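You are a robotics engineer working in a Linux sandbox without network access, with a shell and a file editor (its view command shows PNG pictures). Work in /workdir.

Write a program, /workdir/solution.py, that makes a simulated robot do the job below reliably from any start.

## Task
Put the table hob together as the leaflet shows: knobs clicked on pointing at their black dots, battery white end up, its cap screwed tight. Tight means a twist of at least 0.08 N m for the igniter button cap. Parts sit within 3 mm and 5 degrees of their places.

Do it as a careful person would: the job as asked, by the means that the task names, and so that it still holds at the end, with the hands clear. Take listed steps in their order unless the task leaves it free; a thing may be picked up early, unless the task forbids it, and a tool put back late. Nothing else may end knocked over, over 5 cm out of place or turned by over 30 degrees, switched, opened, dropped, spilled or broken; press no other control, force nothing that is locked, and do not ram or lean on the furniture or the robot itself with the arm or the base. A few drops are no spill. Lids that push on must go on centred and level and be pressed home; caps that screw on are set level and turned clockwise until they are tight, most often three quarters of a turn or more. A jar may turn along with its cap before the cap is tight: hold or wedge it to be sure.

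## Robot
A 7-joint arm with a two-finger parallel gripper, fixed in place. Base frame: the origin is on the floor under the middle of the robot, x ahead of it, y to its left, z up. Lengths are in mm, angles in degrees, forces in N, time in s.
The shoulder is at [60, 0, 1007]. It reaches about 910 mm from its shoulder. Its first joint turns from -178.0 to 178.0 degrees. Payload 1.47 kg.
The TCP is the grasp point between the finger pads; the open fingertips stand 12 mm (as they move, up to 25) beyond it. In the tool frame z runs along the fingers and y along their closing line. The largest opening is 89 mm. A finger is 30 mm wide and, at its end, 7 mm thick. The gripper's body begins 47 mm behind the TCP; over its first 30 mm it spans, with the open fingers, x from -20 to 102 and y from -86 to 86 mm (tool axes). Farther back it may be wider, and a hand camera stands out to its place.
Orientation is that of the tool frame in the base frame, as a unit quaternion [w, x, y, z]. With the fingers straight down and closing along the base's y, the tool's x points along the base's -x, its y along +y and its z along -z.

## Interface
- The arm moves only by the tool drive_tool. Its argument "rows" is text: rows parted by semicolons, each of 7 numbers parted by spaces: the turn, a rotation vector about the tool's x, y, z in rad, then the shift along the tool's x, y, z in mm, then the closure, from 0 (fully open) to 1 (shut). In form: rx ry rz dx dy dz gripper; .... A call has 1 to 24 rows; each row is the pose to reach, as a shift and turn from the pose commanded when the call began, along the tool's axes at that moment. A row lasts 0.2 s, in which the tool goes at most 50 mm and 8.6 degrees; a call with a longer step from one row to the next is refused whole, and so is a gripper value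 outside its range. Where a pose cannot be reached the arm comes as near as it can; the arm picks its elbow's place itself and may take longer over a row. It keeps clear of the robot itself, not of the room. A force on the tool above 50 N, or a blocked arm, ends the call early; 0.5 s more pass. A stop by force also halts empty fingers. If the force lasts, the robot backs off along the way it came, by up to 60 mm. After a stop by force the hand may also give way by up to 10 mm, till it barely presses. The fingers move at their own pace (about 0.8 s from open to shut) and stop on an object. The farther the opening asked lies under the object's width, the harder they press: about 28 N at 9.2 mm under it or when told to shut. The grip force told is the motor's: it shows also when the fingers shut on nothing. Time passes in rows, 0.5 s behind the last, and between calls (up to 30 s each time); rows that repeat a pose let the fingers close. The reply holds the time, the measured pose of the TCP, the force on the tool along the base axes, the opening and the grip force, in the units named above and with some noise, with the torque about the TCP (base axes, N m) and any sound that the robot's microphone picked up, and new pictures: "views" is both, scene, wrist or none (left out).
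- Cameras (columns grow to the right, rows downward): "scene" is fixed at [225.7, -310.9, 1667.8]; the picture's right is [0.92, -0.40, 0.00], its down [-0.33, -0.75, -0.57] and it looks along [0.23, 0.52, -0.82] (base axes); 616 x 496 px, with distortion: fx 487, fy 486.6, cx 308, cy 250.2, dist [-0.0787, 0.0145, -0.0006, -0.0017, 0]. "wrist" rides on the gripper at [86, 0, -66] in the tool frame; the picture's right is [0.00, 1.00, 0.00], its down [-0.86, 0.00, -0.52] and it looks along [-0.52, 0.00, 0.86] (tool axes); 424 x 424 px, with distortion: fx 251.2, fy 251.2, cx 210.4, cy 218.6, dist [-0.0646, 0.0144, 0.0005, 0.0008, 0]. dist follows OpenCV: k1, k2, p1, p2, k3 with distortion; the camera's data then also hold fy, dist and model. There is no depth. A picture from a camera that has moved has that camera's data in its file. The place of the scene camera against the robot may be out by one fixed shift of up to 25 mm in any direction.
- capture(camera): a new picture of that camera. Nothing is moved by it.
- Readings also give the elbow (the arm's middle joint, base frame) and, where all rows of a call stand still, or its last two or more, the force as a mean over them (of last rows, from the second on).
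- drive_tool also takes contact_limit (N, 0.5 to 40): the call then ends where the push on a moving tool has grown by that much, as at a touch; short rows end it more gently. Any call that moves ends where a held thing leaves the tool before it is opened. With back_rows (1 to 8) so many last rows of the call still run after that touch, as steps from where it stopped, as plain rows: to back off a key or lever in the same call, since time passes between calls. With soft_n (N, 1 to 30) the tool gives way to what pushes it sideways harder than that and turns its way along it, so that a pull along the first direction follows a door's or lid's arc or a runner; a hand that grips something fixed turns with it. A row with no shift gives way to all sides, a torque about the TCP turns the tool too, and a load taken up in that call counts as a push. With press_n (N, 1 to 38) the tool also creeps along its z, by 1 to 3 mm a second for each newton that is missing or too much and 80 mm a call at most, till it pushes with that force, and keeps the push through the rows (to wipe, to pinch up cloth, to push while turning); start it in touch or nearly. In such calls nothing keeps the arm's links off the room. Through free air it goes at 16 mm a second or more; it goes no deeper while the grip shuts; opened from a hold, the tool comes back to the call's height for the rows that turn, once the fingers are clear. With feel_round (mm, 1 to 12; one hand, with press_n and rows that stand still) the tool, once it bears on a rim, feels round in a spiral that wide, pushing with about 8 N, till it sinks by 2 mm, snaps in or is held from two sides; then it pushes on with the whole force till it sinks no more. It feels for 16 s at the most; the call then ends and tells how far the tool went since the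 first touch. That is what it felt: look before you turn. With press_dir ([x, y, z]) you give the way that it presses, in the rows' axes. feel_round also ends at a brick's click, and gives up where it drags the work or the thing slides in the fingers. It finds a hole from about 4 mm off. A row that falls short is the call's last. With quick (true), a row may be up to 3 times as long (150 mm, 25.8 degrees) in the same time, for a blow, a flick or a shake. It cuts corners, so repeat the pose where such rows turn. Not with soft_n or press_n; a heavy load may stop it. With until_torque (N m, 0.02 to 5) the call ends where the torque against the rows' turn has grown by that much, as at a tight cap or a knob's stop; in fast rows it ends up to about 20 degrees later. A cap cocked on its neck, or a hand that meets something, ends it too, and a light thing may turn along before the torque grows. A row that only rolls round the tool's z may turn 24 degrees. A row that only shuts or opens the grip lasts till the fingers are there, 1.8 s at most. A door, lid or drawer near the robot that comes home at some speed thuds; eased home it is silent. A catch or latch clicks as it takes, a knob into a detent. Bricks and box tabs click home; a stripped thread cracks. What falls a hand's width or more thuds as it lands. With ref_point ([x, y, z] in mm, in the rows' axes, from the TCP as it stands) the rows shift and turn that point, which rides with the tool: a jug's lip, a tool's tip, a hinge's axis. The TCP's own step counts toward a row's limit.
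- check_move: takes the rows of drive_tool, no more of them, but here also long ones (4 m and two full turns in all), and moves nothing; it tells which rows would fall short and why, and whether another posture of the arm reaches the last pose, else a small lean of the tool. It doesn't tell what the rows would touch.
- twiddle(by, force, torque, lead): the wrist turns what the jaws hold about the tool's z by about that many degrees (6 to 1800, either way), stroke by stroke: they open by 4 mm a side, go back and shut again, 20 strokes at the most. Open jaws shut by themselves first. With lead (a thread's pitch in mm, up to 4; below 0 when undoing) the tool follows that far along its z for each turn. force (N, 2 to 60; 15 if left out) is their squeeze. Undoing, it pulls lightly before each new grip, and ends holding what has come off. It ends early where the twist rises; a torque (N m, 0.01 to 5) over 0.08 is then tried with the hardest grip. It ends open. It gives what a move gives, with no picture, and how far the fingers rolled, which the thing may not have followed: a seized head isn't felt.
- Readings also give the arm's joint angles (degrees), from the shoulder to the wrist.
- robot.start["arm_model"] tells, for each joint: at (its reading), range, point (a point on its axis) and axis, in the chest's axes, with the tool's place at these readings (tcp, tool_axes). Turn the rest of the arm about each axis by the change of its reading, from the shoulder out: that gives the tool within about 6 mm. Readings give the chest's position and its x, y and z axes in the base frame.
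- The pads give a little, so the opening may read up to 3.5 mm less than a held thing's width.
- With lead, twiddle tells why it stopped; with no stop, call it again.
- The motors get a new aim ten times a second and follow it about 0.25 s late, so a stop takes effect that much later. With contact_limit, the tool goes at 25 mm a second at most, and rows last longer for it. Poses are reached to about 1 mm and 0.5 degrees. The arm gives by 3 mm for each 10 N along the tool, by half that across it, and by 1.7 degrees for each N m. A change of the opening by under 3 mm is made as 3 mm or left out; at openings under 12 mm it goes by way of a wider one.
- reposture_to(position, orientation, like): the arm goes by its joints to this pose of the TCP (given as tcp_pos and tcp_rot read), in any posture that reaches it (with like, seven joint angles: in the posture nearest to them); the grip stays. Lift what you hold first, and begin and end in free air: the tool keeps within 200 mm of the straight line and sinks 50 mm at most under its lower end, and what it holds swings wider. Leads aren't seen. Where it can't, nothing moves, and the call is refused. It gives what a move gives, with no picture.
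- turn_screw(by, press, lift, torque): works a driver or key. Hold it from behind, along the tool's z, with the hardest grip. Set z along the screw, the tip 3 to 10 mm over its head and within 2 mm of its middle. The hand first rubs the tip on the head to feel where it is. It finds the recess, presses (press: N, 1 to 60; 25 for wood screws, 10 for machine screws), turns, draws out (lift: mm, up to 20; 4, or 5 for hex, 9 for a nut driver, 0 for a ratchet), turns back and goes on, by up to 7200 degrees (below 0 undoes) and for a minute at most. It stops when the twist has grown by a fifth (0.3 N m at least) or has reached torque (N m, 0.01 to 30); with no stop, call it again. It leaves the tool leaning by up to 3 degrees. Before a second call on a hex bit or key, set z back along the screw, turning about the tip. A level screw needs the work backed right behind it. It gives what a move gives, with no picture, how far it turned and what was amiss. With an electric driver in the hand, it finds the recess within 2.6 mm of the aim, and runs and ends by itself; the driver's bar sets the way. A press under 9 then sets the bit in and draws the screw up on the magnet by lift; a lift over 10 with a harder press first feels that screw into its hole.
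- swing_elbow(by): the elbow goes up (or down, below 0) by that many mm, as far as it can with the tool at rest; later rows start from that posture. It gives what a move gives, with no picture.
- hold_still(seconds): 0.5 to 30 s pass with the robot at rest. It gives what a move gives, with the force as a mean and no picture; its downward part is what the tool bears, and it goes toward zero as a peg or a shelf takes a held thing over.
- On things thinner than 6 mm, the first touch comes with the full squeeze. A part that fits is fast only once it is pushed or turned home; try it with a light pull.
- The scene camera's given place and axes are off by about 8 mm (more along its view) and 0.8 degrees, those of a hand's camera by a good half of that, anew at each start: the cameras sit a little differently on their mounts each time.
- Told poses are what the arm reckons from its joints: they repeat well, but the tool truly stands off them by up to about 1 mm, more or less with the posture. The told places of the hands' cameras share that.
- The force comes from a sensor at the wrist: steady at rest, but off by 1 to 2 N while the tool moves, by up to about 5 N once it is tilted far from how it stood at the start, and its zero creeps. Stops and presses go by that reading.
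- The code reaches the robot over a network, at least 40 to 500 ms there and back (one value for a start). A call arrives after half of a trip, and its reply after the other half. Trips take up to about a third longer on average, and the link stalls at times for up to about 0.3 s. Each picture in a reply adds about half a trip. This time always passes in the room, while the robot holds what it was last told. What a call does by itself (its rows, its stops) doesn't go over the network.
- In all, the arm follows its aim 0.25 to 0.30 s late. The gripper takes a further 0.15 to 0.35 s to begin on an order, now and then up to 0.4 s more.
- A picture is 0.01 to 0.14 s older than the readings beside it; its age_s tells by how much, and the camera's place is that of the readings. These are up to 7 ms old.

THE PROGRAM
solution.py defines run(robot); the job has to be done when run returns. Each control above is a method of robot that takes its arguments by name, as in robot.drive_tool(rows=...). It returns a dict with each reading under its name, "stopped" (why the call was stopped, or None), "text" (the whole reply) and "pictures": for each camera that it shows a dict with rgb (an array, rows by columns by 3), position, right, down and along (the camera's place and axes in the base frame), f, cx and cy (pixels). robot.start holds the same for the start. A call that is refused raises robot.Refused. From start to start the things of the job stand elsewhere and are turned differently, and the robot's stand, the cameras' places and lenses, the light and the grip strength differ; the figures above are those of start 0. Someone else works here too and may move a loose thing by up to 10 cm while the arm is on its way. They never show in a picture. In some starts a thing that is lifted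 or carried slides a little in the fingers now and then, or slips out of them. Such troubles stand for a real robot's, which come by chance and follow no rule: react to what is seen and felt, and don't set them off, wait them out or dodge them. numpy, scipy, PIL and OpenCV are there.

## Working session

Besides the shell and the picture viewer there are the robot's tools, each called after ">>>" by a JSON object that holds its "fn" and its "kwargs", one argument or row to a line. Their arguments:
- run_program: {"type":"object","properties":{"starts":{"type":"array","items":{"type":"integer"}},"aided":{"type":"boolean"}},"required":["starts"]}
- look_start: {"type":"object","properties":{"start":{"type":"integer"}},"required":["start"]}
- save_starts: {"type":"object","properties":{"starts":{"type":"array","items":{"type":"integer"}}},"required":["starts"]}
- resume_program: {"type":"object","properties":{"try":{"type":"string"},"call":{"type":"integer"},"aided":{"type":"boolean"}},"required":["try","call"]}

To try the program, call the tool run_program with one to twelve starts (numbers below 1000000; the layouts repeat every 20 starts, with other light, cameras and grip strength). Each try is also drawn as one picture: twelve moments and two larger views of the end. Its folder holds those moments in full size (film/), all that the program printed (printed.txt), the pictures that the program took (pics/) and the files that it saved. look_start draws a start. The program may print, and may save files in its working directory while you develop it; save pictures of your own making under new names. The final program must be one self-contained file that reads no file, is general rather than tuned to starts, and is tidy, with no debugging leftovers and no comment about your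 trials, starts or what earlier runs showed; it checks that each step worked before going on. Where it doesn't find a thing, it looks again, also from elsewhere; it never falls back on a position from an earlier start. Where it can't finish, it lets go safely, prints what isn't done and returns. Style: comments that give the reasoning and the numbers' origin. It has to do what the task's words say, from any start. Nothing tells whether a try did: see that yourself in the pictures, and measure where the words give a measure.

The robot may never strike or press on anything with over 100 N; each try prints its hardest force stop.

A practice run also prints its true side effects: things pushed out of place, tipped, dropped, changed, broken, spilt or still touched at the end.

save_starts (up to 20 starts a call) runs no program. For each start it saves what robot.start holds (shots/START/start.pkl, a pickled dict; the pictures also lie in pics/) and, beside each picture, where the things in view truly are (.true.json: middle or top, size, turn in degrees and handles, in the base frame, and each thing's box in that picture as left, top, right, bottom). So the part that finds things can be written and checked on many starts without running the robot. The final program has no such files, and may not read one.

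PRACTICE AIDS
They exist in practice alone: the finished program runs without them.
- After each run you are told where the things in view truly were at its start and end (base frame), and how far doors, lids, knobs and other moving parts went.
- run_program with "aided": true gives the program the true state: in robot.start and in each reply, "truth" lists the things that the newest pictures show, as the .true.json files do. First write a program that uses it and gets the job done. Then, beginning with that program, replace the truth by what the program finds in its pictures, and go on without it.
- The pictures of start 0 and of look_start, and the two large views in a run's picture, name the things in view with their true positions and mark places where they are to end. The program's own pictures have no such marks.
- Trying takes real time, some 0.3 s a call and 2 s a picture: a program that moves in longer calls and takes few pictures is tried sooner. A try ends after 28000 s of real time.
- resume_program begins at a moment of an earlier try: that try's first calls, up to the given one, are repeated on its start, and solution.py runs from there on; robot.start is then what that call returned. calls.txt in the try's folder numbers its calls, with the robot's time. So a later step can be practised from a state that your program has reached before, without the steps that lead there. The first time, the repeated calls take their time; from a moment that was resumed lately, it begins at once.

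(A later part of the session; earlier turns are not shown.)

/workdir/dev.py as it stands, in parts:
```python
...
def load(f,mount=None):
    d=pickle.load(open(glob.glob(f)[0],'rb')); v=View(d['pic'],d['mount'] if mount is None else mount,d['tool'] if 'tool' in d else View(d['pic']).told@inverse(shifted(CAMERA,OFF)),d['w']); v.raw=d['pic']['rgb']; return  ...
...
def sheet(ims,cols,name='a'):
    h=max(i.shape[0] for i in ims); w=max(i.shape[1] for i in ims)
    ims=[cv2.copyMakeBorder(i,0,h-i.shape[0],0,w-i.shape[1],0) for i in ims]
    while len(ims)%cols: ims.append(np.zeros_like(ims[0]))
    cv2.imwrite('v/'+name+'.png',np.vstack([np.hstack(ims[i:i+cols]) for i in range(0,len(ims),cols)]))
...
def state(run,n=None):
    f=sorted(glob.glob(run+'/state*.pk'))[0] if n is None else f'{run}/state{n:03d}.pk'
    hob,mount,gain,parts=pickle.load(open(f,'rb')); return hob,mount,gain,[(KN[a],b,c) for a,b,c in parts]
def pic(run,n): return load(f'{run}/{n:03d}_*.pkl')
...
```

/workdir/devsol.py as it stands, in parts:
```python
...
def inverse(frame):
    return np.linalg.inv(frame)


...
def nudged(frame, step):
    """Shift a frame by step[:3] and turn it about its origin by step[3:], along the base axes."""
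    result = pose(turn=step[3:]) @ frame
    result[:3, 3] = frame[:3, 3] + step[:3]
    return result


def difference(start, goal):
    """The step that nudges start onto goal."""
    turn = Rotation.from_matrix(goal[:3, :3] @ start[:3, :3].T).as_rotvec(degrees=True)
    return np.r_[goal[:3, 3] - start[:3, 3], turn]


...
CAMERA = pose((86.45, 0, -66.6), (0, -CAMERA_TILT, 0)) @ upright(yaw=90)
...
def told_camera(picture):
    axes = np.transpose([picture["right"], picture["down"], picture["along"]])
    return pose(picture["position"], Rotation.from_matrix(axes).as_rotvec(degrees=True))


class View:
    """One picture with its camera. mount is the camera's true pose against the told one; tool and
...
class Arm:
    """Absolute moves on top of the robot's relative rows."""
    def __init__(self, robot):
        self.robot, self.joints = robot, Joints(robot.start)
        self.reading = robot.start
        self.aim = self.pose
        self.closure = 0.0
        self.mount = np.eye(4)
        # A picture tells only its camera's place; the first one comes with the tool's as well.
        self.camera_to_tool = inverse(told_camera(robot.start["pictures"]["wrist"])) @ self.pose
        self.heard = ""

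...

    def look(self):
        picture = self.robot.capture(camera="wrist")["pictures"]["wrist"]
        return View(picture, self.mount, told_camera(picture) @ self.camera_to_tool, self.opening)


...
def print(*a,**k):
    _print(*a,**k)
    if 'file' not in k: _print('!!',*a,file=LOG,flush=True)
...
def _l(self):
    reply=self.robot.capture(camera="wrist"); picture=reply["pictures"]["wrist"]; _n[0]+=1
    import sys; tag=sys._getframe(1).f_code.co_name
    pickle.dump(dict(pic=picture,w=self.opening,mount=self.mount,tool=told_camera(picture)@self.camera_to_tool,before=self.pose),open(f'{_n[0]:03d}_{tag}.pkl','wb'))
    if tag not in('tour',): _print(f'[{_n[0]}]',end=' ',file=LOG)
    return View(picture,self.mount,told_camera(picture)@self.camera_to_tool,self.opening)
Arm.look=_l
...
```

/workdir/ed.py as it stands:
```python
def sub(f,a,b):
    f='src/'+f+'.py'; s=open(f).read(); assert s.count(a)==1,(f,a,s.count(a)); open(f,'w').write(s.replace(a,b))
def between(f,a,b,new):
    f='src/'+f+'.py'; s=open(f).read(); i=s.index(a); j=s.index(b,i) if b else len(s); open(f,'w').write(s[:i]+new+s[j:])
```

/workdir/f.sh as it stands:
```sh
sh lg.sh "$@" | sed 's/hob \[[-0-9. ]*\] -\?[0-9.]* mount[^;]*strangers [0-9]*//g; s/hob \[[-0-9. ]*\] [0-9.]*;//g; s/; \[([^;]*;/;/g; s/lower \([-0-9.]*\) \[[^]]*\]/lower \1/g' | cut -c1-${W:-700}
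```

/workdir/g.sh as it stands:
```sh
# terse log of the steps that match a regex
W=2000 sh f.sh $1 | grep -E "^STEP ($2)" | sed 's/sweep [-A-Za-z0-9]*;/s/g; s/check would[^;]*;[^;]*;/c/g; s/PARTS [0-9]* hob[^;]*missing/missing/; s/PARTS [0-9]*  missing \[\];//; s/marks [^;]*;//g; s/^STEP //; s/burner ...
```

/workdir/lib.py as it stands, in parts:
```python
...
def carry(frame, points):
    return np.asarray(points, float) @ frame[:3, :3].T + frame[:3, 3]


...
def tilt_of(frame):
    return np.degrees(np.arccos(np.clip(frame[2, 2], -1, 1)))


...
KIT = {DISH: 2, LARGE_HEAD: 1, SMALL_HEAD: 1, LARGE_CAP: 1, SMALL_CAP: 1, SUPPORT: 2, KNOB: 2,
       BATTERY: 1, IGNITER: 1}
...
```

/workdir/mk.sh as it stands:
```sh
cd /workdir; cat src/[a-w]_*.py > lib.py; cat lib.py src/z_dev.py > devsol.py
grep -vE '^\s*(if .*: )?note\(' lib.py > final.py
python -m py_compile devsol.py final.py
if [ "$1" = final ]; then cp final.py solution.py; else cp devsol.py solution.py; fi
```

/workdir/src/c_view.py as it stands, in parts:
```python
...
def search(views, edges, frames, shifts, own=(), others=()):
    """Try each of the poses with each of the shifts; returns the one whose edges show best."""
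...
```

```bash
cd /workdir; python - <<'E'
exec(open('ed.py').read())
sub('d_arm','''        self.mount = np.eye(4)
        # A picture tells only its camera's place; the first one comes with the tool's as well.
        self.camera_to_tool = inverse(told_camera(robot.start["pictures"]["wrist"])) @ self.pose
''','''        self.mount, self.camera_offsets = np.eye(4), []
''')
between('d_arm','    def look(self):',None,'''    def tool_at(self, picture):
        """The tool's pose at a new picture. The camera's told place is steadier than the tool's
        readings, which scatter by 0.2 mm; so these only tell, all together, how the two lie."""
        told, usual = told_camera(picture), inverse(CAMERA)
        self.camera_offsets.append(difference(usual, inverse(told) @ self.pose))
        return told @ nudged(usual, np.median(self.camera_offsets, axis=0))

    def look(self):
        picture = self.robot.capture(camera="wrist")["pictures"]["wrist"]
        return View(picture, self.mount, self.tool_at(picture), self.opening)


''')
sub('z_dev','tool=told_camera(picture)@self.camera_to_tool,before=self.pose','tool=tool,before=self.pose')
sub('z_dev','told_camera(picture)@self.camera_to_tool,self.opening','tool,self.opening')
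sub('z_dev','; _n[0]+=1','; _n[0]+=1; tool=self.tool_at(picture)')
E
sh mk.sh; python - <<'E'
from dev import *
st=pickle.load(open('shots/42/start.pkl','rb'))
class R:
    start=st
    def capture(self,camera): return {'pictures':st['pictures']}
a=Arm(R()); v=a.look(); print(difference(v.tool,a.pose).round(3))
E
grep -n "tool_at" devsol.py
```

```text
[0. 0. 0. 0. 0. 0.]
835:    def tool_at(self, picture):
844:        return View(picture, self.mount, self.tool_at(picture), self.opening)
2019:    reply=self.robot.capture(camera="wrist"); picture=reply["pictures"]["wrist"]; _n[0]+=1; tool=self.tool_at(picture)
```

>>> {"fn": "run_program", "kwargs": {
  "starts": [80,81,82,83,84,85,86,87,88,89,90,96]
}}

```text
start 80: the program ran to its end; ended at 519 s after 275 calls; force stops 0; side effects: none; picture: runs/034_start80/film.png
truly, at the start (base frame, mm): drip dish middle [426.0, 530.0, 747.0], turned 80.0 degrees; large burner head middle [419.0, 379.0, 753.0], turned -121.0 degrees; large burner cap middle [434.0, 239.0, 747.0], turned -177.0 degrees; pan support middle [621.0, 513.0, 767.0], turned 121.0 degrees; drip dish middle [455.0, -71.0, 747.0], turned -173.0 degrees; small burner head middle [439.0, 56.0, 753.0], turned 10.0 degrees; small burner cap middle [434.0, 137.0, 747.0], turned -144.0 degrees; pan support middle [657.0, -91.0, 767.0], turned -172.0 degrees; battery middle [375.0, 241.0, 765.0], turned -175.0 degrees; hob knob middle [327.0, 312.0, 752.0], turned 118.0 degrees; hob knob middle [336.0, -88.0, 752.0], turned 171.0 degrees; igniter button cap middle [367.0, 79.0, 756.0], turned -72.0 degrees; table hob middle [605.0, 200.0, 784.0], turned -90.0 degrees
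truly, at the end (base frame, mm): drip dish middle [630.0, 290.0, 809.0], turned 51.0 degrees; large burner head middle [630.0, 290.0, 820.0], turned -90.0 degrees; large burner cap middle [630.0, 290.0, 833.0], turned 49.0 degrees; pan support middle [630.0, 290.0, 829.0], turned 90.0 degrees; drip dish middle [630.0, 109.0, 809.0], turned -158.0 degrees; small burner head middle [630.0, 110.0, 820.0], turned -86.0 degrees; small burner cap middle [630.0, 110.0, 833.0], turned -114.0 degrees; pan support middle [630.0, 109.0, 829.0], turned -90.0 degrees; hob knob middle [525.0, 238.0, 816.0], turned -90.0 degrees; hob knob middle [525.0, 162.0, 816.0], turned -90.0 degrees; igniter button cap middle [525.0, 62.0, 821.0], turned -72.0 degrees; table hob middle [605.0, 200.0, 784.0], turned -90.0 degrees; leaflet middle [862.0, 214.0, 873.0], turned -88.0 degrees
truly, parts that move: light switch rocker turns from -7 (shut) to 7 (open) degrees: -7 at the start, -7 to -7 on the way, -7 at the end
The hob is together.

start 81: the program ran to its end; ended at 675 s after 320 calls; force stops 0; side effects: none; picture: runs/034_start81/film.png
truly, at the start (base frame, mm): drip dish middle [396.0, 330.0, 747.0], turned -176.0 degrees; large burner head middle [370.0, 186.0, 753.0], turned -117.0 degrees; large burner cap middle [390.0, 77.0, 747.0], turned 176.0 degrees; pan support middle [572.0, 336.0, 767.0], turned -99.0 degrees; drip dish middle [418.0, -243.0, 747.0], turned -177.0 degrees; small burner head middle [375.0, -87.0, 753.0], turned -58.0 degrees; small burner cap middle [363.0, 1.0, 747.0], turned 172.0 degrees; pan support middle [574.0, -215.0, 767.0], turned -91.0 degrees; battery middle [329.0, 54.0, 765.0], turned 179.0 degrees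; hob knob middle [295.0, 100.0, 752.0], turned 170.0 degrees; hob knob middle [298.0, -227.0, 752.0], turned 22.0 degrees; igniter button cap middle [290.0, -121.0, 756.0], turned -92.0 degrees; table hob middle [555.0, 50.0, 784.0], turned -90.0 degrees; tap knob middle [520.0, -375.0, 755.0], turned 180.0 degrees; tap knob middle [335.0, -360.0, 755.0], turned 180.0 degrees; red index cap middle [420.0, -380.0, 748.0], turned 180.0 degrees
truly, at the end (base frame, mm): drip dish middle [580.0, 140.0, 809.0], turned 140.0 degrees; large burner head middle [581.0, 140.0, 820.0], turned -90.0 degrees; large burner cap middle [580.0, 140.0, 833.0], turned -154.0 degrees; pan support middle [581.0, 140.0, 829.0], turned -90.0 degrees; drip dish middle [581.0, -41.0, 809.0], turned -146.0 degrees; small burner head middle [580.0, -40.0, 820.0], turned -90.0 degrees; small burner cap middle [580.0, -40.0, 833.0], turned -173.0 degrees; pan support middle [581.0, -40.0, 829.0], turned -90.0 degrees; hob knob middle [475.0, 88.0, 816.0], turned -90.0 degrees; hob knob middle [475.0, 12.0, 816.0], turned -90.0 degrees; igniter button cap middle [475.0, -88.0, 821.0], turned -77.0 degrees; table hob middle [555.0, 50.0, 784.0], turned -90.0 degrees; leaflet middle [789.0, 76.0, 873.0], turned -91.0 degrees
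right drip dish: the fingers closed to 0 mm, not on the part
The hob is together.

start 82: the program ran to its end; ended at 987 s after 463 calls; force stops 0; side effects: hob knob large on the floor; picture: runs/034_start82/film.png
truly, at the start (base frame, mm): drip dish middle [449.0, 422.0, 747.0], turned 93.0 degrees; large burner head middle [470.0, 293.0, 753.0], turned -109.0 degrees; large burner cap middle [457.0, 118.0, 747.0], turned 176.0 degrees; pan support middle [631.0, 374.0, 767.0], turned -90.0 degrees; drip dish middle [558.0, -162.0, 747.0], turned 179.0 degrees; small burner head middle [390.0, -225.0, 753.0], turned 90.0 degrees; small burner cap middle [431.0, 43.0, 747.0], turned -174.0 degrees; pan support middle [800.0, -259.0, 767.0], turned -63.0 degrees; battery middle [439.0, 220.0, 765.0], turned -101.0 degrees; hob knob middle [381.0, 222.0, 752.0], turned -3.0 degrees; hob knob middle [505.0, -20.0, 752.0], turned -88.0 degrees; igniter button cap middle [457.0, -120.0, 756.0], turned 14.0 degrees; table hob middle [655.0, 100.0, 784.0], turned -90.0 degrees
truly, at the end (base frame, mm): drip dish middle [680.0, 190.0, 809.0], turned 64.0 degrees; large burner head middle [681.0, 190.0, 820.0], turned -91.0 degrees; large burner cap middle [681.0, 190.0, 833.0], turned 164.0 degrees; pan support middle [680.0, 190.0, 829.0], turned -90.0 degrees; drip dish middle [681.0, 10.0, 809.0], turned 153.0 degrees; small burner head middle [680.0, 10.0, 820.0], turned -91.0 degrees; small burner cap middle [680.0, 11.0, 833.0], turned -174.0 degrees; pan support middle [680.0, 10.0, 829.0], turned 0.0 degrees; battery middle [439.0, 220.0, 765.0], turned -101.0 degrees; hob knob middle [575.0, 138.0, 816.0], turned -90.0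 degrees; igniter button cap middle [457.0, -120.0, 756.0], turned 14.0 degrees; table hob middle [655.0, 100.0, 784.0], turned -90.0 degrees; leaflet middle [905.0, 87.0, 873.0], turned -83.0 degrees
right drip dish: the fingers closed to 0 mm, not on the part
right knob: it slipped out
right knob: the hand cannot take it as it lies
right knob: the hand cannot take it as it lies
right knob: it is not where it was seen
right knob: it is not where it was seen
right knob: it is not where it was seen
right knob: the hand cannot take it as it lies
right knob: the hand cannot take it as it lies
right knob: the hand cannot take it as it lies
right knob: the hand cannot take it as it lies
Not done: right knob, battery, igniter button cap

start 83: the program ran to its end; ended at 609 s after 347 calls; force stops 0; side effects: none; picture: runs/034_start83/film.png
truly, at the start (base frame, mm): drip dish middle [462.0, 422.0, 747.0], turned -178.0 degrees; large burner head middle [291.0, 212.0, 753.0], turned 92.0 degrees; large burner cap middle [386.0, 265.0, 747.0], turned 16.0 degrees; pan support middle [617.0, 413.0, 767.0], turned -91.0 degrees; drip dish middle [395.0, -134.0, 747.0], turned -172.0 degrees; small burner head middle [389.0, 95.0, 753.0], turned 83.0 degrees; small burner cap middle [388.0, 7.0, 747.0], turned -177.0 degrees; pan support middle [610.0, -118.0, 767.0], turned 88.0 degrees; battery middle [268.0, 146.0, 765.0], turned 36.0 degrees; hob knob middle [331.0, 353.0, 752.0], turned -83.0 degrees; hob knob middle [323.0, -18.0, 752.0], turned 56.0 degrees; igniter button cap middle [323.0, 71.0, 756.0], turned 170.0 degrees; light switch rocker middle [0.0, 536.0, 1143.0], turned to -7.0 degrees (shut -7.0, open 7.0)
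truly, at the end (base frame, mm): drip dish middle [580.0, 239.0, 809.0], turned -130.0 degrees; large burner head middle [581.0, 240.0, 820.0], turned -90.0 degrees; large burner cap middle [580.0, 241.0, 833.0], turned 37.0 degrees; pan support middle [579.0, 239.0, 829.0], turned -90.0 degrees; drip dish middle [581.0, 60.0, 809.0], turned -126.0 degrees; small burner head middle [580.0, 61.0, 820.0], turned -90.0 degrees; small burner cap middle [580.0, 60.0, 833.0], turned 153.0 degrees; pan support middle [580.0, 60.0, 829.0], turned -180.0 degrees; hob knob middle [475.0, 188.0, 816.0], turned -90.0 degrees; hob knob middle [475.0, 112.0, 816.0], turned -90.0 degrees; igniter button cap middle [475.0, 12.0, 821.0], turned 155.0 degrees; table hob middle [555.0, 150.0, 784.0], turned -90.0 degrees
truly, parts that move: light switch rocker turns from -7 (shut) to 7 (open) degrees: -7 at the start, -7 to -7 on the way, -7 at the end
left drip dish: it slipped out
large burner head: the fingers closed to 0 mm, not on the part
The hob is together.

start 84: the program ran to its end; ended at 724 s after 352 calls; force stops 0; side effects: none; picture: runs/034_start84/film.png
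truly, at the start (base frame, mm): drip dish middle [402.0, 304.0, 747.0], turned 178.0 degrees; large burner head middle [374.0, 143.0, 753.0], turned -124.0 degrees; large burner cap middle [355.0, 35.0, 747.0], turned 119.0 degrees; pan support middle [587.0, 287.0, 767.0], turned -100.0 degrees; drip dish middle [426.0, -275.0, 747.0], turned -176.0 degrees; small burner head middle [384.0, -139.0, 753.0], turned -72.0 degrees; small burner cap middle [349.0, -44.0, 747.0], turned 170.0 degrees; pan support middle [600.0, -275.0, 767.0], turned 170.0 degrees; battery middle [289.0, 6.0, 765.0], turned 90.0 degrees; hob knob middle [294.0, 297.0, 752.0], turned 5.0 degrees; hob knob middle [288.0, -221.0, 752.0], turned -108.0 degrees; igniter button cap middle [305.0, -127.0, 756.0], turned -57.0 degrees
truly, at the end (base frame, mm): drip dish middle [581.0, 90.0, 809.0], turned 148.0 degrees; large burner head middle [581.0, 90.0, 820.0], turned -91.0 degrees; large burner cap middle [581.0, 90.0, 833.0], turned 149.0 degrees; pan support middle [581.0, 90.0, 829.0], turned -90.0 degrees; drip dish middle [581.0, -91.0, 809.0], turned -144.0 degrees; small burner head middle [580.0, -90.0, 820.0], turned -90.0 degrees; small burner cap middle [581.0, -91.0, 833.0], turned 170.0 degrees; pan support middle [580.0, -89.0, 829.0], turned 180.0 degrees; hob knob middle [475.0, -38.0, 816.0], turned -90.0 degrees; hob knob middle [475.0, 38.0, 816.0], turned -90.0 degrees; igniter button cap middle [475.0, -138.0, 821.0], turned -41.0 degrees; table hob middle [555.0, 0.0, 784.0], turned -90.0 degrees; leaflet middle [817.0, -10.0, 873.0], turned -88.0 degrees
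left pan support: the fingers closed to 0 mm, not on the part
The hob is together.

start 85: the program ran to its end; ended at 606 s after 315 calls; force stops 0; side effects: none; picture: runs/034_start85/film.png
truly, at the start (base frame, mm): drip dish middle [405.0, 425.0, 747.0], turned 180.0 degrees; large burner head middle [317.0, 301.0, 753.0], turned 90.0 degrees; large burner cap middle [361.0, 200.0, 747.0], turned 164.0 degrees; pan support middle [583.0, 453.0, 767.0], turned -43.0 degrees; drip dish middle [361.0, -135.0, 747.0], turned -172.0 degrees; small burner head middle [386.0, 0.0, 753.0], turned -67.0 degrees; small burner cap middle [369.0, 113.0, 747.0], turned -25.0 degrees; pan support middle [572.0, -154.0, 767.0], turned -178.0 degrees; battery middle [312.0, 135.0, 765.0], turned 10.0 degrees; hob knob middle [292.0, 396.0, 752.0], turned -168.0 degrees; hob knob middle [298.0, -1.0, 752.0], turned 133.0 degrees; igniter button cap middle [289.0, 63.0, 756.0], turned 162.0 degrees; table hob middle [555.0, 150.0, 784.0], turned -90.0 degrees
truly, at the end (base frame, mm): drip dish middle [580.0, 240.0, 809.0], turned 139.0 degrees; large burner head middle [580.0, 240.0, 820.0], turned -90.0 degrees; large burner cap middle [580.0, 241.0, 833.0], turned 164.0 degrees; pan support middle [579.0, 240.0, 829.0], turned 0.0 degrees; drip dish middle [580.0, 59.0, 809.0], turned -125.0 degrees; small burner head middle [580.0, 60.0, 820.0], turned -91.0 degrees; small burner cap middle [579.0, 61.0, 833.0], turned -55.0 degrees; pan support middle [580.0, 60.0, 829.0], turned -90.0 degrees; hob knob middle [475.0, 112.0, 816.0], turned -90.0 degrees; hob knob middle [475.0, 188.0, 816.0], turned -90.0 degrees; igniter button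 cap middle [475.0, 12.0, 821.0], turned 147.0 degrees; table hob middle [555.0, 150.0, 784.0], turned -90.0 degrees
truly, parts that move: light switch rocker turns from -7 (shut) to 7 (open) degrees: -7 at the start, -7 to -7 on the way, -7 at the end
left drip dish: it slipped out
The hob is together.

start 86: the program ran to its end; ended at 767 s after 397 calls; force stops 0; side effects: none; picture: runs/034_start86/film.png
truly, at the start (base frame, mm): drip dish middle [392.0, 429.0, 747.0], turned 164.0 degrees; large burner head middle [341.0, 272.0, 753.0], turned -91.0 degrees; large burner cap middle [384.0, 175.0, 747.0], turned 169.0 degrees; pan support middle [571.0, 420.0, 767.0], turned -94.0 degrees; drip dish middle [438.0, -135.0, 747.0], turned 16.0 degrees; small burner head middle [367.0, 14.0, 753.0], turned -59.0 degrees; small burner cap middle [362.0, 99.0, 747.0], turned -89.0 degrees; pan support middle [687.0, -174.0, 767.0], turned 85.0 degrees; battery middle [283.0, 97.0, 765.0], turned 162.0 degrees; hob knob middle [265.0, 366.0, 752.0], turned 54.0 degrees; hob knob middle [295.0, -162.0, 752.0], turned 172.0 degrees; igniter button cap middle [268.0, -9.0, 756.0], turned -6.0 degrees; table hob middle [555.0, 150.0, 784.0], turned -90.0 degrees
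truly, at the end (base frame, mm): drip dish middle [581.0, 240.0, 809.0], turned 178.0 degrees; large burner head middle [580.0, 240.0, 820.0], turned -91.0 degrees; large burner cap middle [580.0, 240.0, 833.0], turned -146.0 degrees; pan support middle [580.0, 240.0, 829.0], turned -90.0 degrees; drip dish middle [580.0, 59.0, 809.0], turned 46.0 degrees; small burner head middle [581.0, 59.0, 820.0], turned -91.0 degrees; small burner cap middle [580.0, 59.0, 833.0], turned -118.0 degrees; pan support middle [580.0, 59.0, 829.0], turned 180.0 degrees; hob knob middle [475.0, 188.0, 816.0], turned -90.0 degrees; hob knob middle [475.0, 112.0, 816.0], turned -90.0 degrees; igniter button cap middle [475.0, 12.0, 821.0], turned -7.0 degrees; table hob middle [555.0, 150.0, 784.0], turned -90.0 degrees; leaflet middle [792.0, 255.0, 873.0], turned -90.0 degrees
igniter button cap: it slipped out
The hob is together.

start 87: the program ran to its end; ended at 901 s after 474 calls; force stops 0; side effects: none; picture: runs/034_start87/film.png
truly, at the start (base frame, mm): drip dish middle [455.0, 422.0, 747.0], turned 173.0 degrees; large burner head middle [325.0, 270.0, 753.0], turned -56.0 degrees; large burner cap middle [378.0, 172.0, 747.0], turned 178.0 degrees; pan support middle [681.0, 451.0, 767.0], turned -151.0 degrees; drip dish middle [427.0, -126.0, 747.0], turned -91.0 degrees; small burner head middle [393.0, -8.0, 753.0], turned 96.0 degrees; small burner cap middle [363.0, 73.0, 747.0], turned 34.0 degrees; pan support middle [613.0, -132.0, 767.0], turned -99.0 degrees; battery middle [288.0, 117.0, 765.0], turned -75.0 degrees; hob knob middle [341.0, 481.0, 752.0], turned 162.0 degrees; hob knob middle [306.0, -67.0, 752.0], turned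 26.0 degrees; igniter button cap middle [288.0, 17.0, 756.0], turned 146.0 degrees; table hob middle [555.0, 150.0, 784.0], turned -90.0 degrees; tap knob middle [335.0, -260.0, 755.0], turned 180.0 degrees
truly, at the end (base frame, mm): drip dish middle [580.0, 240.0, 809.0], turned 129.0 degrees; large burner head middle [580.0, 240.0, 820.0], turned -90.0 degrees; large burner cap middle [579.0, 240.0, 833.0], turned 178.0 degrees; pan support middle [580.0, 240.0, 829.0], turned 180.0 degrees; drip dish middle [580.0, 60.0, 809.0], turned -59.0 degrees; small burner head middle [579.0, 60.0, 820.0], turned -90.0 degrees; small burner cap middle [578.0, 61.0, 833.0], turned 34.0 degrees; pan support middle [579.0, 60.0, 829.0], turned 0.0 degrees; hob knob middle [475.0, 112.0, 816.0], turned -90.0 degrees; hob knob middle [475.0, 188.0, 816.0], turned -90.0 degrees; igniter button cap middle [475.0, 12.0, 821.0], turned 144.0 degrees; table hob middle [555.0, 150.0, 784.0], turned -90.0 degrees
truly, parts that move: light switch rocker turns from -7 (shut) to 7 (open) degrees: -7 at the start, -7 to -7 on the way, -7 at the end
igniter button cap: it does not get tight
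The hob is together.

start 88: the program ran to its end; ended at 508 s after 282 calls; force stops 0; side effects: none; picture: runs/034_start88/film.png
truly, at the start (base frame, mm): drip dish middle [476.0, 439.0, 747.0], turned -180.0 degrees; large burner cap middle [392.0, 200.0, 747.0], turned -154.0 degrees; pan support middle [650.0, 419.0, 767.0], turned -84.0 degrees; drip dish middle [455.0, -125.0, 747.0], turned 180.0 degrees; small burner head middle [430.0, 7.0, 753.0], turned -60.0 degrees; small burner cap middle [428.0, 107.0, 747.0], turned 173.0 degrees; pan support middle [616.0, -135.0, 767.0], turned -80.0 degrees; battery middle [357.0, 91.0, 765.0], turned -69.0 degrees; hob knob middle [359.0, -65.0, 752.0], turned -120.0 degrees; igniter button cap middle [352.0, 35.0, 756.0], turned 60.0 degrees; tap knob middle [385.0, -260.0, 755.0], turned 180.0 degrees; red index cap middle [470.0, -280.0, 748.0], turned 180.0 degrees; tap knob middle [570.0, -275.0, 755.0], turned 180.0 degrees; table hob middle [605.0, 150.0, 784.0], turned -90.0 degrees; tap valve middle [460.0, -370.0, 762.0], turned 180.0 degrees; valve shroud middle [560.0, -370.0, 761.0], turned 180.0 degrees
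truly, at the end (base frame, mm): drip dish middle [630.0, 239.0, 809.0], turned 150.0 degrees; large burner head middle [631.0, 239.0, 820.0], turned -90.0 degrees; large burner cap middle [630.0, 239.0, 833.0], turned -155.0 degrees; pan support middle [629.0, 240.0, 829.0], turned -90.0 degrees; drip dish middle [631.0, 59.0, 809.0], turned -149.0 degrees; small burner head middle [630.0, 59.0, 820.0], turned -90.0 degrees; small burner cap middle [630.0, 60.0, 833.0], turned 143.0 degrees; pan support middle [631.0, 59.0, 829.0], turned 0.0 degrees; hob knob middle [525.0, 188.0, 816.0], turned -90.0 degrees; hob knob middle [525.0, 112.0, 816.0], turned -90.0 degrees; igniter button cap middle [525.0, 12.0, 821.0], turned 60.0 degrees; table hob middle [605.0, 150.0, 784.0], turned -90.0 degrees; leaflet middle [876.0, 108.0, 873.0], turned -91.0 degrees
truly, parts that move: light switch rocker turns from -7 (shut) to 7 (open) degrees: -7 at the start, -7 to -7 on the way, -7 at the end
The hob is together.

start 89: the program ran to its end; ended at 587 s after 326 calls; force stops 0; side effects: none; picture: runs/034_start89/film.png
truly, at the start (base frame, mm): drip dish middle [535.0, 436.0, 747.0], turned -178.0 degrees; large burner head middle [463.0, 296.0, 753.0], turned -3.0 degrees; large burner cap middle [442.0, 191.0, 747.0], turned -172.0 degrees; pan support middle [713.0, 440.0, 767.0], turned -95.0 degrees; drip dish middle [550.0, -132.0, 747.0], turned -89.0 degrees; small burner head middle [397.0, -131.0, 753.0], turned -179.0 degrees; small burner cap middle [442.0, 105.0, 747.0], turned 162.0 degrees; pan support middle [715.0, -146.0, 767.0], turned -82.0 degrees; battery middle [387.0, 256.0, 765.0], turned 92.0 degrees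; hob knob middle [402.0, 490.0, 752.0], turned -14.0 degrees; hob knob middle [412.0, -62.0, 752.0], turned -107.0 degrees; igniter button cap middle [451.0, 3.0, 756.0], turned 39.0 degrees
truly, at the end (base frame, mm): drip dish middle [681.0, 240.0, 809.0], turned -163.0 degrees; large burner head middle [680.0, 240.0, 820.0], turned -88.0 degrees; large burner cap middle [681.0, 240.0, 833.0], turned -172.0 degrees; pan support middle [681.0, 240.0, 829.0], turned -90.0 degrees; drip dish middle [681.0, 59.0, 809.0], turned -57.0 degrees; small burner head middle [681.0, 59.0, 820.0], turned -90.0 degrees; small burner cap middle [681.0, 59.0, 833.0], turned 147.0 degrees; pan support middle [681.0, 59.0, 829.0], turned 0.0 degrees; hob knob middle [575.0, 112.0, 817.0], turned -90.0 degrees; hob knob middle [575.0, 188.0, 816.0], turned -90.0 degrees; igniter button cap middle [575.0, 12.0, 821.0], turned 54.0 degrees; table hob middle [655.0, 150.0, 784.0], turned -90.0 degrees; leaflet middle [918.0, 222.0, 873.0], turned -92.0 degrees
right pan support: it slipped out
The hob is together.

start 90: the program ran to its end; ended at 579 s after 309 calls; force stops 0; side effects: none; picture: runs/034_start90/film.png
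truly, at the start (base frame, mm): drip dish middle [364.0, 335.0, 747.0], turned 70.0 degrees; large burner head middle [375.0, 134.0, 753.0], turned -111.0 degrees; large burner cap middle [339.0, 23.0, 747.0], turned 172.0 degrees; pan support middle [581.0, 274.0, 767.0], turned 6.0 degrees; drip dish middle [407.0, -264.0, 747.0], turned 177.0 degrees; small burner head middle [367.0, -138.0, 753.0], turned -175.0 degrees; small burner cap middle [375.0, -50.0, 747.0], turned 180.0 degrees; pan support middle [690.0, -283.0, 767.0], turned -100.0 degrees; battery middle [271.0, -26.0, 765.0], turned 44.0 degrees; hob knob middle [307.0, 201.0, 752.0], turned -54.0 degrees; hob knob middle [279.0, -195.0, 752.0], turned -11.0 degrees; igniter button cap middle [284.0, -98.0, 756.0], turned -33.0 degrees; table hob middle [555.0, 0.0, 784.0], turned -90.0 degrees; leaflet middle [785.0, 29.0, 873.0], turned -90.0 degrees
truly, at the end (base frame, mm): drip dish middle [580.0, 89.0, 809.0], turned 25.0 degrees; large burner head middle [581.0, 90.0, 820.0], turned -90.0 degrees; large burner cap middle [581.0, 90.0, 833.0], turned -173.0 degrees; pan support middle [580.0, 89.0, 829.0], turned 0.0 degrees; drip dish middle [580.0, -90.0, 809.0], turned -151.0 degrees; small burner head middle [580.0, -90.0, 820.0], turned -90.0 degrees; small burner cap middle [580.0, -90.0, 833.0], turned 180.0 degrees; pan support middle [580.0, -90.0, 829.0], turned -90.0 degrees; hob knob middle [475.0, 38.0, 816.0], turned -90.0 degrees; hob knob middle [475.0, -38.0, 816.0], turned -90.0 degrees; igniter button cap middle [475.0, -138.0, 821.0], turned -18.0 degrees; table hob middle [555.0, 0.0, 784.0], turned -90.0 degrees; leaflet middle [785.0, 29.0, 873.0], turned -90.0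 degrees
truly, parts that move: light switch rocker turns from -7 (shut) to 7 (open) degrees: -7 at the start, -7 to -7 on the way, -7 at the end
small burner head: the fingers closed to 0 mm, not on the part
The hob is together.

start 96: the program ran to its end; ended at 555 s after 279 calls; force stops 0; side effects: none; picture: runs/034_start96/film.png
truly, at the start (base frame, mm): drip dish middle [678.0, -59.0, 747.0], turned 134.0 degrees; large burner head middle [536.0, -136.0, 753.0], turned -152.0 degrees; large burner cap middle [450.0, -184.0, 747.0], turned 134.0 degrees; pan support middle [862.0, -221.0, 767.0], turned -167.0 degrees; drip dish middle [255.0, -439.0, 747.0], turned 126.0 degrees; small burner head middle [328.0, -323.0, 753.0], turned -97.0 degrees; small burner cap middle [393.0, -249.0, 747.0], turned 147.0 degrees; pan support middle [376.0, -564.0, 767.0], turned -136.0 degrees; battery middle [433.0, -117.0, 765.0], turned -121.0 degrees; hob knob middle [505.0, -71.0, 752.0], turned -100.0 degrees; hob knob middle [206.0, -321.0, 752.0], turned 146.0 degrees; igniter button cap middle [310.0, -209.0, 756.0], turned 55.0 degrees; tap knob middle [124.0, -491.0, 755.0], turned 135.0 degrees; red index cap middle [170.0, -566.0, 748.0], turned 135.0 degrees; tap knob middle [244.0, -633.0, 755.0], turned 135.0 degrees; tap valve middle [99.0, -622.0, 762.0], turned 135.0 degrees
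truly, at the end (base frame, mm): drip dish middle [650.0, -311.0, 809.0], turned 74.0 degrees; large burner head middle [651.0, -311.0, 820.0], turned -135.0 degrees; large burner cap middle [652.0, -311.0, 833.0], turned 134.0 degrees; pan support middle [652.0, -311.0, 829.0], turned -135.0 degrees; drip dish middle [524.0, -439.0, 809.0], turned 171.0 degrees; small burner head middle [524.0, -438.0, 820.0], turned -135.0 degrees; small burner cap middle [524.0, -438.0, 833.0], turned 117.0 degrees; pan support middle [524.0, -439.0, 829.0], turned -45.0 degrees; hob knob middle [540.0, -274.0, 816.0], turned -135.0 degrees; hob knob middle [486.0, -327.0, 816.0], turned -135.0 degrees; igniter button cap middle [415.0, -398.0, 821.0], turned 56.0 degrees; table hob middle [569.0, -357.0, 784.0], turned -135.0 degrees; leaflet middle [696.0, -584.0, 873.0], turned -141.0 degrees
The hob is together.
```

```bash
cd /workdir; W=700 sh g.sh 034_start82 "right knob [0-3]"; echo; W=1500 sh g.sh 034_start87 "igniter"; echo; W=700 sh g.sh 034_start80 "small burner head|review"; grep -h CAL runs/034*/log.txt | tr '\n' ' '; python sm.py 034 | grep -v "^  " | cut -c1-200
```

```text
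right knob 0 381.8;plan 12.0 [(-53, 0, 315), (7, 0, 450)] 0 0;[49] look [0.2 -0.8 0.2] 0.95 60 89;gripped 13.9 -90 0;SLIP at [529.5, 100.4, 867.8] 400.1;!! right knob: it slipped out
right knob 1 400.1;HEARD thud, thud 401.5;fallen knob 0.7 0.6 [495. 90 17.] 8;!! right knob: the hand cannot take it as it lies
right knob 2 468.4;fallen knob 0.88 0.8 [532. -37. 13.] 22;!! right knob: the hand cannot take it as it lies
right knob 3 498.0;fallen knob 0.91 0.83 [499. 87. 15.] 8;plan 1.2 [(-138, 27, 618), (-76, 30, 520)] 8 0;[77] look [-0.8 1.1 -0.1] 0.23 60 89;!! right knob: it is not where it was seen

igniter button cap 0 532.2;plan 10.0 [(4, 8, 191), (2, 8, 386)] 0 0;[57] look [-0.7 -0.2 0.] 0.93 60 89;gripped 30.1 0 8;[58] held [1.1 0 0.9 0 0 -0.] 0.93;lower 1.4 True;lower 1.3 True;[59] held [0.5 0 -0.3 0 0 0.] 0.62;set [0.2 1.1 0.1 0.];stroke 270 -1.3 0.0 29.4 False;stroke 270 -1.6 0.01 29.4 False;stroke 270 -1.5 0.0 29.4 False;stroke 270 -1.7 0.13 29.4 False;stroke 6 -0.6 -0.1 29.4 True;twist [0.11, 0.11, 0.12, 0.17, 0.19, 0.18, 0.12, 0.14, 0.13, 0.11, 0.13, 0.11, 0.11, 0.05, 0.04];stroke 6 -0.5 -0.1 29.4 True;twist [0.07, 0.1, 0.1, 0.16, 0.14, 0.17, 0.13, 0.15, 0.16, 0.14, 0.02, 0.11, 0.11, 0.07, 0.09];stroke 6 -1.1 -0.11 29.4 True;twist [0.11, 0.1, 0.13, 0.14, 0.14, 0.16, 0.19, 0.16, 0.13, 0.04, 0.13, 0.05, 0.09, 0.06, 0.12];stroke 5 -0.5 -0.1 29.4 True;twist [0.11, 0.12, 0.09, 0.21, 0.12, 0.13, 0.18, 0.17, 0.13, 0.14, 0.11, 0.1, 0.07, 0.04, 0.08];stroke 6 0.1 -0.11 29.4 True;twist [0.05, 0.08, 0.09, 0.16, 0.13, 0.17, 0.16, 0.12, 0.14, 0.13, 0.09, 0.1, 0.06, 0.03, 0.1];!! igniter button cap: it does not get tight
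igniter button cap 1 775.3;fallen igniter button cap 1.35 0.99 [138. -80 66.] 0;stroke 6 -0.6 -0.13 29.4 True;twist [0.08, 0.12, 0.14, 0.13, 0.16, 0.17, 0.15, 0.11, 0.18, 0.12, 0.13, 0.1, 0.08, 0.05, 0.1];stroke 5 -0.7 -0.13 29.4 True;twist [0.03, 0.06, 0.13, 0.07, 0.16, 0.18, 0.21];[69] confirm [0.3 0.] 0.99 0

small head 0 139.8;plan 4.0 [(54, 0, 307), (156, 0, 511)] 0 0;[20] look [-0.2 1.1 -0.1] 0.84 60 89;gripped 37.7 125 0;[21] held [-1. -1.1 0.9 0.1 0.1 -3.6] 0.6;[22] held [-0.1 -0.2 0.1 0 0 -0.5] 0.59;lower 0.1 True;[23] confirm [0.5 3.8] 0.86 3
review 0 0;[48] [49] confirm [0.5 0.] 0.93 0;confirm [0.7 0.] 0.86 0;confirm [0.4 0.4] 0.7 3;confirm [0.5 5.] 0.97 3;confirm [0.9 3.8] 1.0 0;confirm [0.1 0.] 1.0 0;confirm [1. 0.] 0.97 0;confirm [0.5 0.3] 0.96 3;confirm [0.9 0.1] 0.99 3;confirm [0.1 0.3] 0.92 3;confirm [0.2 0.] 0.92 3;confirm [0.3 0.] 0.97 0;!! The hob is together.;WALL 564 cpu 17 {'drive_tool': (214, 486), 'capture': (49, 44), 'check_move': (12, 7)} 18:23:00;
[1] CAL 10 0.98 0.96 [1] CAL 10 0.98 0.95 [1] CAL 10 0.96 0.95 [1] CAL 10 0.96 0.94 [1] CAL 10 0.93 0.96 [1] CAL 10 0.91 0.93 [1] CAL 10 0.96 0.91 [1] CAL 10 0.98 0.96 [1] CAL 10 0.96 0.95 [1] CAL 10 0.97 0.97 [1] CAL 10 0.97 0.96 [1] CAL 10 0.96 0.98 034_start80 OK ['564 cpu 17'] strokes 1076 1 ['[0.22, 0.19]']
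034_start81 OK ['730 cpu 26'] strokes 1080 1 ['[0.08, 0.09, 0.13, 0.23, 0.28]']
034_start82 FAIL ['1058 cpu 259'] strokes 0 0 []
034_start83 OK ['673 cpu 33'] strokes 1078 1 ['[0.23, 0.19]']
034_start84 OK ['757 cpu 27'] strokes 1077 1 ['[0.22, 0.22]']
034_start85 OK ['722 cpu 26'] strokes 1078 1 ['[0.13, 0.11, 0.19, 0.39]']
034_start86 OK ['880 cpu 51'] strokes 1088 1 ['[0.15, 0.15, 0.16, 0.16, 0.23]']
034_start87 OK ['1287 cpu 34'] strokes 1120 7 ['[0.03, 0.06, 0.13, 0.07, 0.16, 0.18, 0.21]']
034_start88 OK ['566 cpu 18'] strokes 1083 1 ['[0.15, 0.18, 0.2, 0.22]']
034_start89 OK ['658 cpu 26'] strokes 1087 1 ['[0.11, 0.06, 0.09, 0.13, 0.06, 0.25, 0.17]']
034_start90 OK ['630 cpu 43'] strokes 1080 1 ['[0.49]']
034_start96 OK ['610 cpu 18'] strokes 1080 1 ['[0.14, 0.11, 0.14, 0.18, 0.16, 0.12, 0.1, 0.11, 0.24, 0.28]']
```

```bash
cd /workdir; python - <<'E'
from dev import *
ims=[]
run='runs/034_start80'
for n in (20,21,23):
    v=pic(run,n); ims.append(cv2.resize(v.raw[120:400,72:352,::-1],None,fx=2,fy=2,interpolation=cv2.INTER_CUBIC))
run='runs/034_start82'
for n in (49,52,54):
    v=pic(run,n); ims.append(cv2.resize(v.raw[:,:,::-1],(560,560),interpolation=cv2.INTER_CUBIC))
sheet(ims,3)
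E
grep -n -B3 -A6 "400.1" runs/034_start82/calls.txt; grep -h -B3 -A3 "SLIP" runs/0[2-3]*/log.txt | grep -E "SLIP|thud" | wc -l; grep -l SLIP runs/*/log.txt | wc -l;  sed -n '/small burner head 0/,/STEP large burner cap/p' runs/034_start80/log.txt
```

```text
231-231 391.7 s drive_tool
232-232 395.1 s drive_tool
233-233 396.8 s drive_tool
234:234 400.1 s drive_tool
235-235 401.5 s drive_tool
236-236 402.4 s drive_tool
237-237 404.2 s drive_tool
238-238 407.6 s drive_tool
239-239 408.6 s drive_tool
240-240 411.7 s drive_tool
27
22
STEP small burner head 0 139.8
plan 4.0 [(54, 0, 307), (156, 0, 511)] 0 0
[20] look [-0.2  1.1 -0.1] 0.84 60 89
gripped 37.7 125 0
[21] marks 0.4 0.55 -0.3 3.0
held [-1.  -1.1  0.9  0.1  0.1 -3.6] 0.6
hob [0.1 0.3] 0.83
[22] marks 0.4 0.5 -0.0 3.3
held [-0.1 -0.2  0.1  0.   0.  -0.5] 0.59
hob [ 0.1 -0.1] 0.93
lower 0.1 [-0.1, 0.1, 0.7] True
[23] hob [-0.   0.6] 0.95
confirm [0.5 3.8] 0.86 3
STEP large burner cap 0 176.3
```

View /workdir/v/a.png

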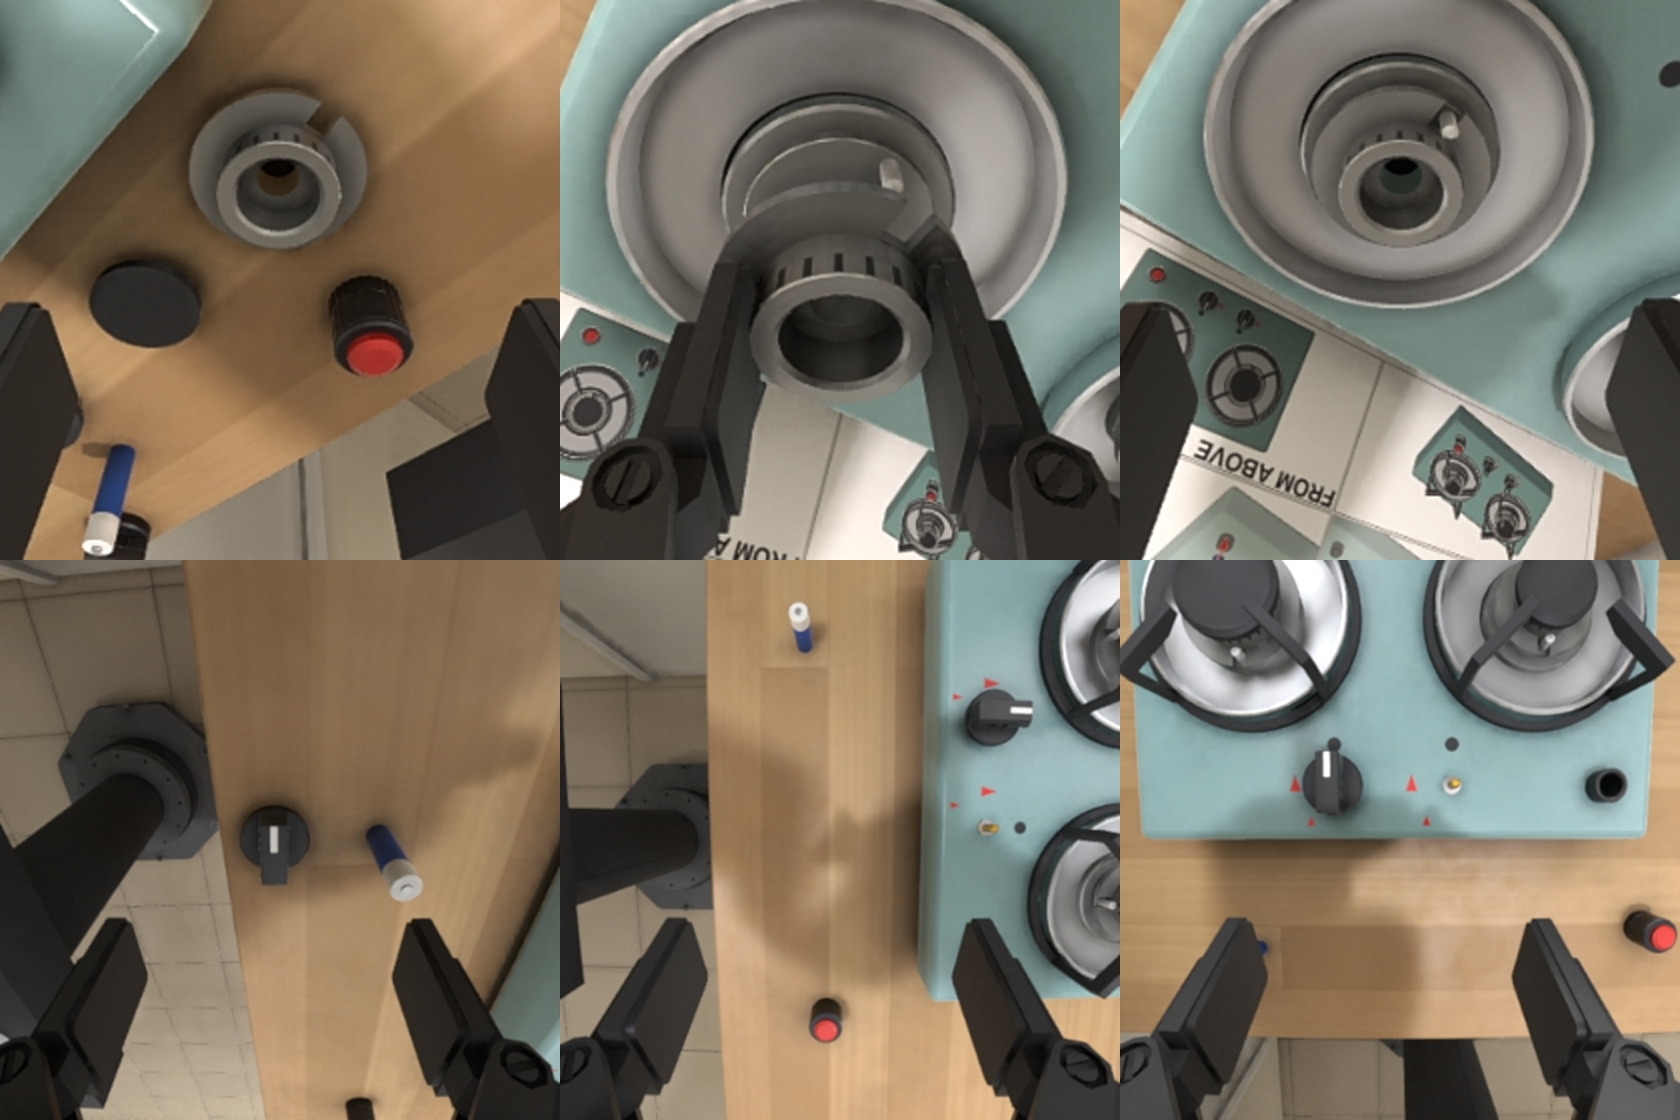

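```bash
cd /workdir; cat > t48.py <<'E'
import glob,re,numpy as np
from dev import *
# slips
for r in sorted(glob.glob('runs/0[1-9]*')):
    try: L=open(r+'/log.txt').read()
    except: continue
    steps=re.split(r'(?=STEP )',L)
    for i,s in enumerate(steps[:-1]):
        if ('slipped out' in s) and 'forced' not in s and 'DROP' not in s:
            m=re.search(r'SLIP at (\[.*?\])',s); n=re.search(r'PARTS (\d+)',steps[i+1])
            if not n: continue
            sts=sorted(glob.glob(r+'/state*.pk')); j=[int(x[-6:-3]) for x in sts].index(int(n.group(1)))
            try: hob,_,_,A=state(r,int(sts[j-1][-6:-3])); B=state(r,int(sts[j][-6:-3]))[3]
            except Exception as e: continue
            name=re.match(r'STEP (.*) \d+ [\d.]+',s).group(1); k=[k for k in KIT if k.name in name][0]
            loc=lambda f:(inverse(hob)@f)
            a=[loc(f) for kk,f,se in A if kk is k and not se]; b=[loc(f) for kk,f,se in B if kk is k and not se]
            stop=carry(inverse(hob),eval(m.group(1))).round() if m else None
            print(r[5:],name,'stop',stop,'from',[x[:2,3].round().astype(int).tolist() for x in a],'to',[(*x[:3,3].round().astype(int).tolist(),round(tilt_of(x))) for x in b])
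print()
# head turns: held turn total vs final confirm turn
for r in sorted(glob.glob('runs/0[23]*')):
    try: L=open(r+'/log.txt').read()
    except: continue
    for s in re.split(r'(?=STEP )',L):
        if not re.match(r'STEP \w+ burner head',s): continue
        h=[(float(x.split()[-1]),float(y)) for x,y in re.findall(r'held \[(.*?)\] ([\d.]+)',s)]; c=re.findall(r'confirm \[(.*?)\] ([\d.]+) (\d)',s); g=re.search(r'gripped \S+ (\S+)',s)
        if h and c and (abs(sum(a for a,b in h if b>0.5))>1.5 or float(c[-1][0].split()[1])>2): print(r[5:],s[5:10],g and g.group(1),h,c)
E
python t48.py
```

```text
017_start10 left pan support stop [-205.  -10.  179.] from [[-274, 26], [282, 136]] to [(-255, 13, 0, 0), (283, 136, 0, 0)]
017_start13 right pan support stop [234.  19. 176.] from [[285, 41], [-297, 74]] to [(282, 41, 0, 0)]
017_start15 small burner cap stop [  97. -192.  133.] from [[96, -192]] to [(72, -198, 0, 0)]
017_start15 battery stop [ 107. -121.  140.] from [[25, -231]] to [(53, -200, 7, 90)]
020_start15 right pan support stop [284.  42. 178.] from [[372, 168]] to [(317, 39, 0, 0)]
020_start5 battery stop [  80. -158.  139.] from [[14, -243]] to [(28, -206, 6, 88)]
020_start9 large burner cap stop [-70. -72. 134.] from [[-41, -213]] to [(-53, -154, 0, 0)]
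022_start31 large burner head stop [-111. -197.  143.] from [[-112, -200]] to [(-79, -157, 26, 180)]
022_start31 large burner head stop [ 259. -159.  102.] from [[-79, -157]] to [(278, -138, 26, 180)]
023_start5003 left drip dish stop [-188. -125.  140.] from [[285, -161], [-273, -93]] to [(285, -161, 0, 0), (-240, -119, 0, 0)]
025_start4000 right pan support stop [251.   7. 179.] from [[292, 53], [-314, 16]] to [(252, -20, 0, 0)]
025_start5002 battery stop [ -26. -167.  140.] from [[-120, -216]] to [(-88, -200, 7, 90)]
025_start5003 right drip dish stop [ 330. -207.  130.] from [[-273, -93], [284, -161]] to [(283, -161, 0, 0)]
025_start5003 small burner head stop [ 268. -148.   61.] from [[260, -90]] to [(263, -179, 0, 0)]
026_start4008 small burner cap stop [ 32. -46. 134.] from [[-133, -251]] to [(-31, -174, 13, 180)]
026_start4008 small burner cap stop [-109. -242.  134.] from [[-136, -277]] to [(-84, -224, 13, 180)]
026_start5003 large burner cap stop [ 271. -168.  132.] from [[272, -168]] to [(267, -168, 0, 0)]
026_start5006 large burner cap stop [ -89. -211.  114.] from [[-43, -203]] to [(-91, -197, 13, 180)]
026_start5006 right pan support stop [253.  46. 180.] from [[-270, 16], [324, 132]] to [(266, 45, 0, 0)]
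027_start46 left knob stop [-117. -191.  127.] from [[313, -260], [-216, -290]] to [(-131, -211, 0, 0), (312, -260, 0, 0)]
034_start82 right knob stop [  -0. -126.  128.] from [[-122, -274], [120, -150]] to [(495, 90, 17, 8)]
034_start83 left drip dish stop [-218. -126.  134.] from [[284, -161], [-273, -93]] to [(284, -161, 0, 0), (-274, -96, 0, 0)]
034_start85 left drip dish stop [-243.  -96.  139.] from [[-275, -150], [286, -195]] to [(286, -195, 0, 0), (-271, -148, 0, 0)]
034_start86 igniter button cap stop [139. -83. 138.] from [[159, -288]] to [(254, -150, 15, 90)]
034_start89 right pan support stop [262.  16. 174.] from [[-290, 58], [296, 60]] to [(293, 59, 0, 0)]

020_start9 small 73 [(-1.8, 0.78), (-0.2, 0.74)] [('0.7 0.3', '0.89', '3')]
021_start1000 small 125 [(2.1, 0.82), (0.0, 0.77)] [('0.9 0.1', '0.82', '0')]
022_start24 large 125 [(-2.7, 0.72), (-0.3, 0.72)] [('0.4 2.2', '0.82', '3')]
022_start33 small 55 [(-1.4, 0.8)] [('0.3 2.9', '0.93', '3')]
022_start36 small 107 [(1.6, 0.72)] [('0.5 1.3', '0.88', '3')]
023_start4000 small 125 [(1.8, 0.86)] [('0.6 0.6', '0.84', '3')]
027_start40 small 125 [(1.6, 0.66)] [('0.4 3.3', '0.8', '3')]
034_start80 small 125 [(-3.6, 0.6), (-0.5, 0.59)] [('0.5 3.8', '0.86', '3')]
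034_start82 large 73 [(-0.8, 0.79), (-0.8, 0.9)] [('0.6 1. ', '0.8', '3')]
034_start82 small 125 [(1.6, 0.91)] [('0.3 1. ', '0.81', '3')]
034_start86 small 125 [(-5.2, 0.85), (-0.4, 0.91)] [('0.8 0.2', '0.8', '0')]
034_start89 large 73 [(0.1, 0.74), (0.0, 0.78), (-3.6, 0.72)] [('0.8 2.2', '0.91', '3')]
```

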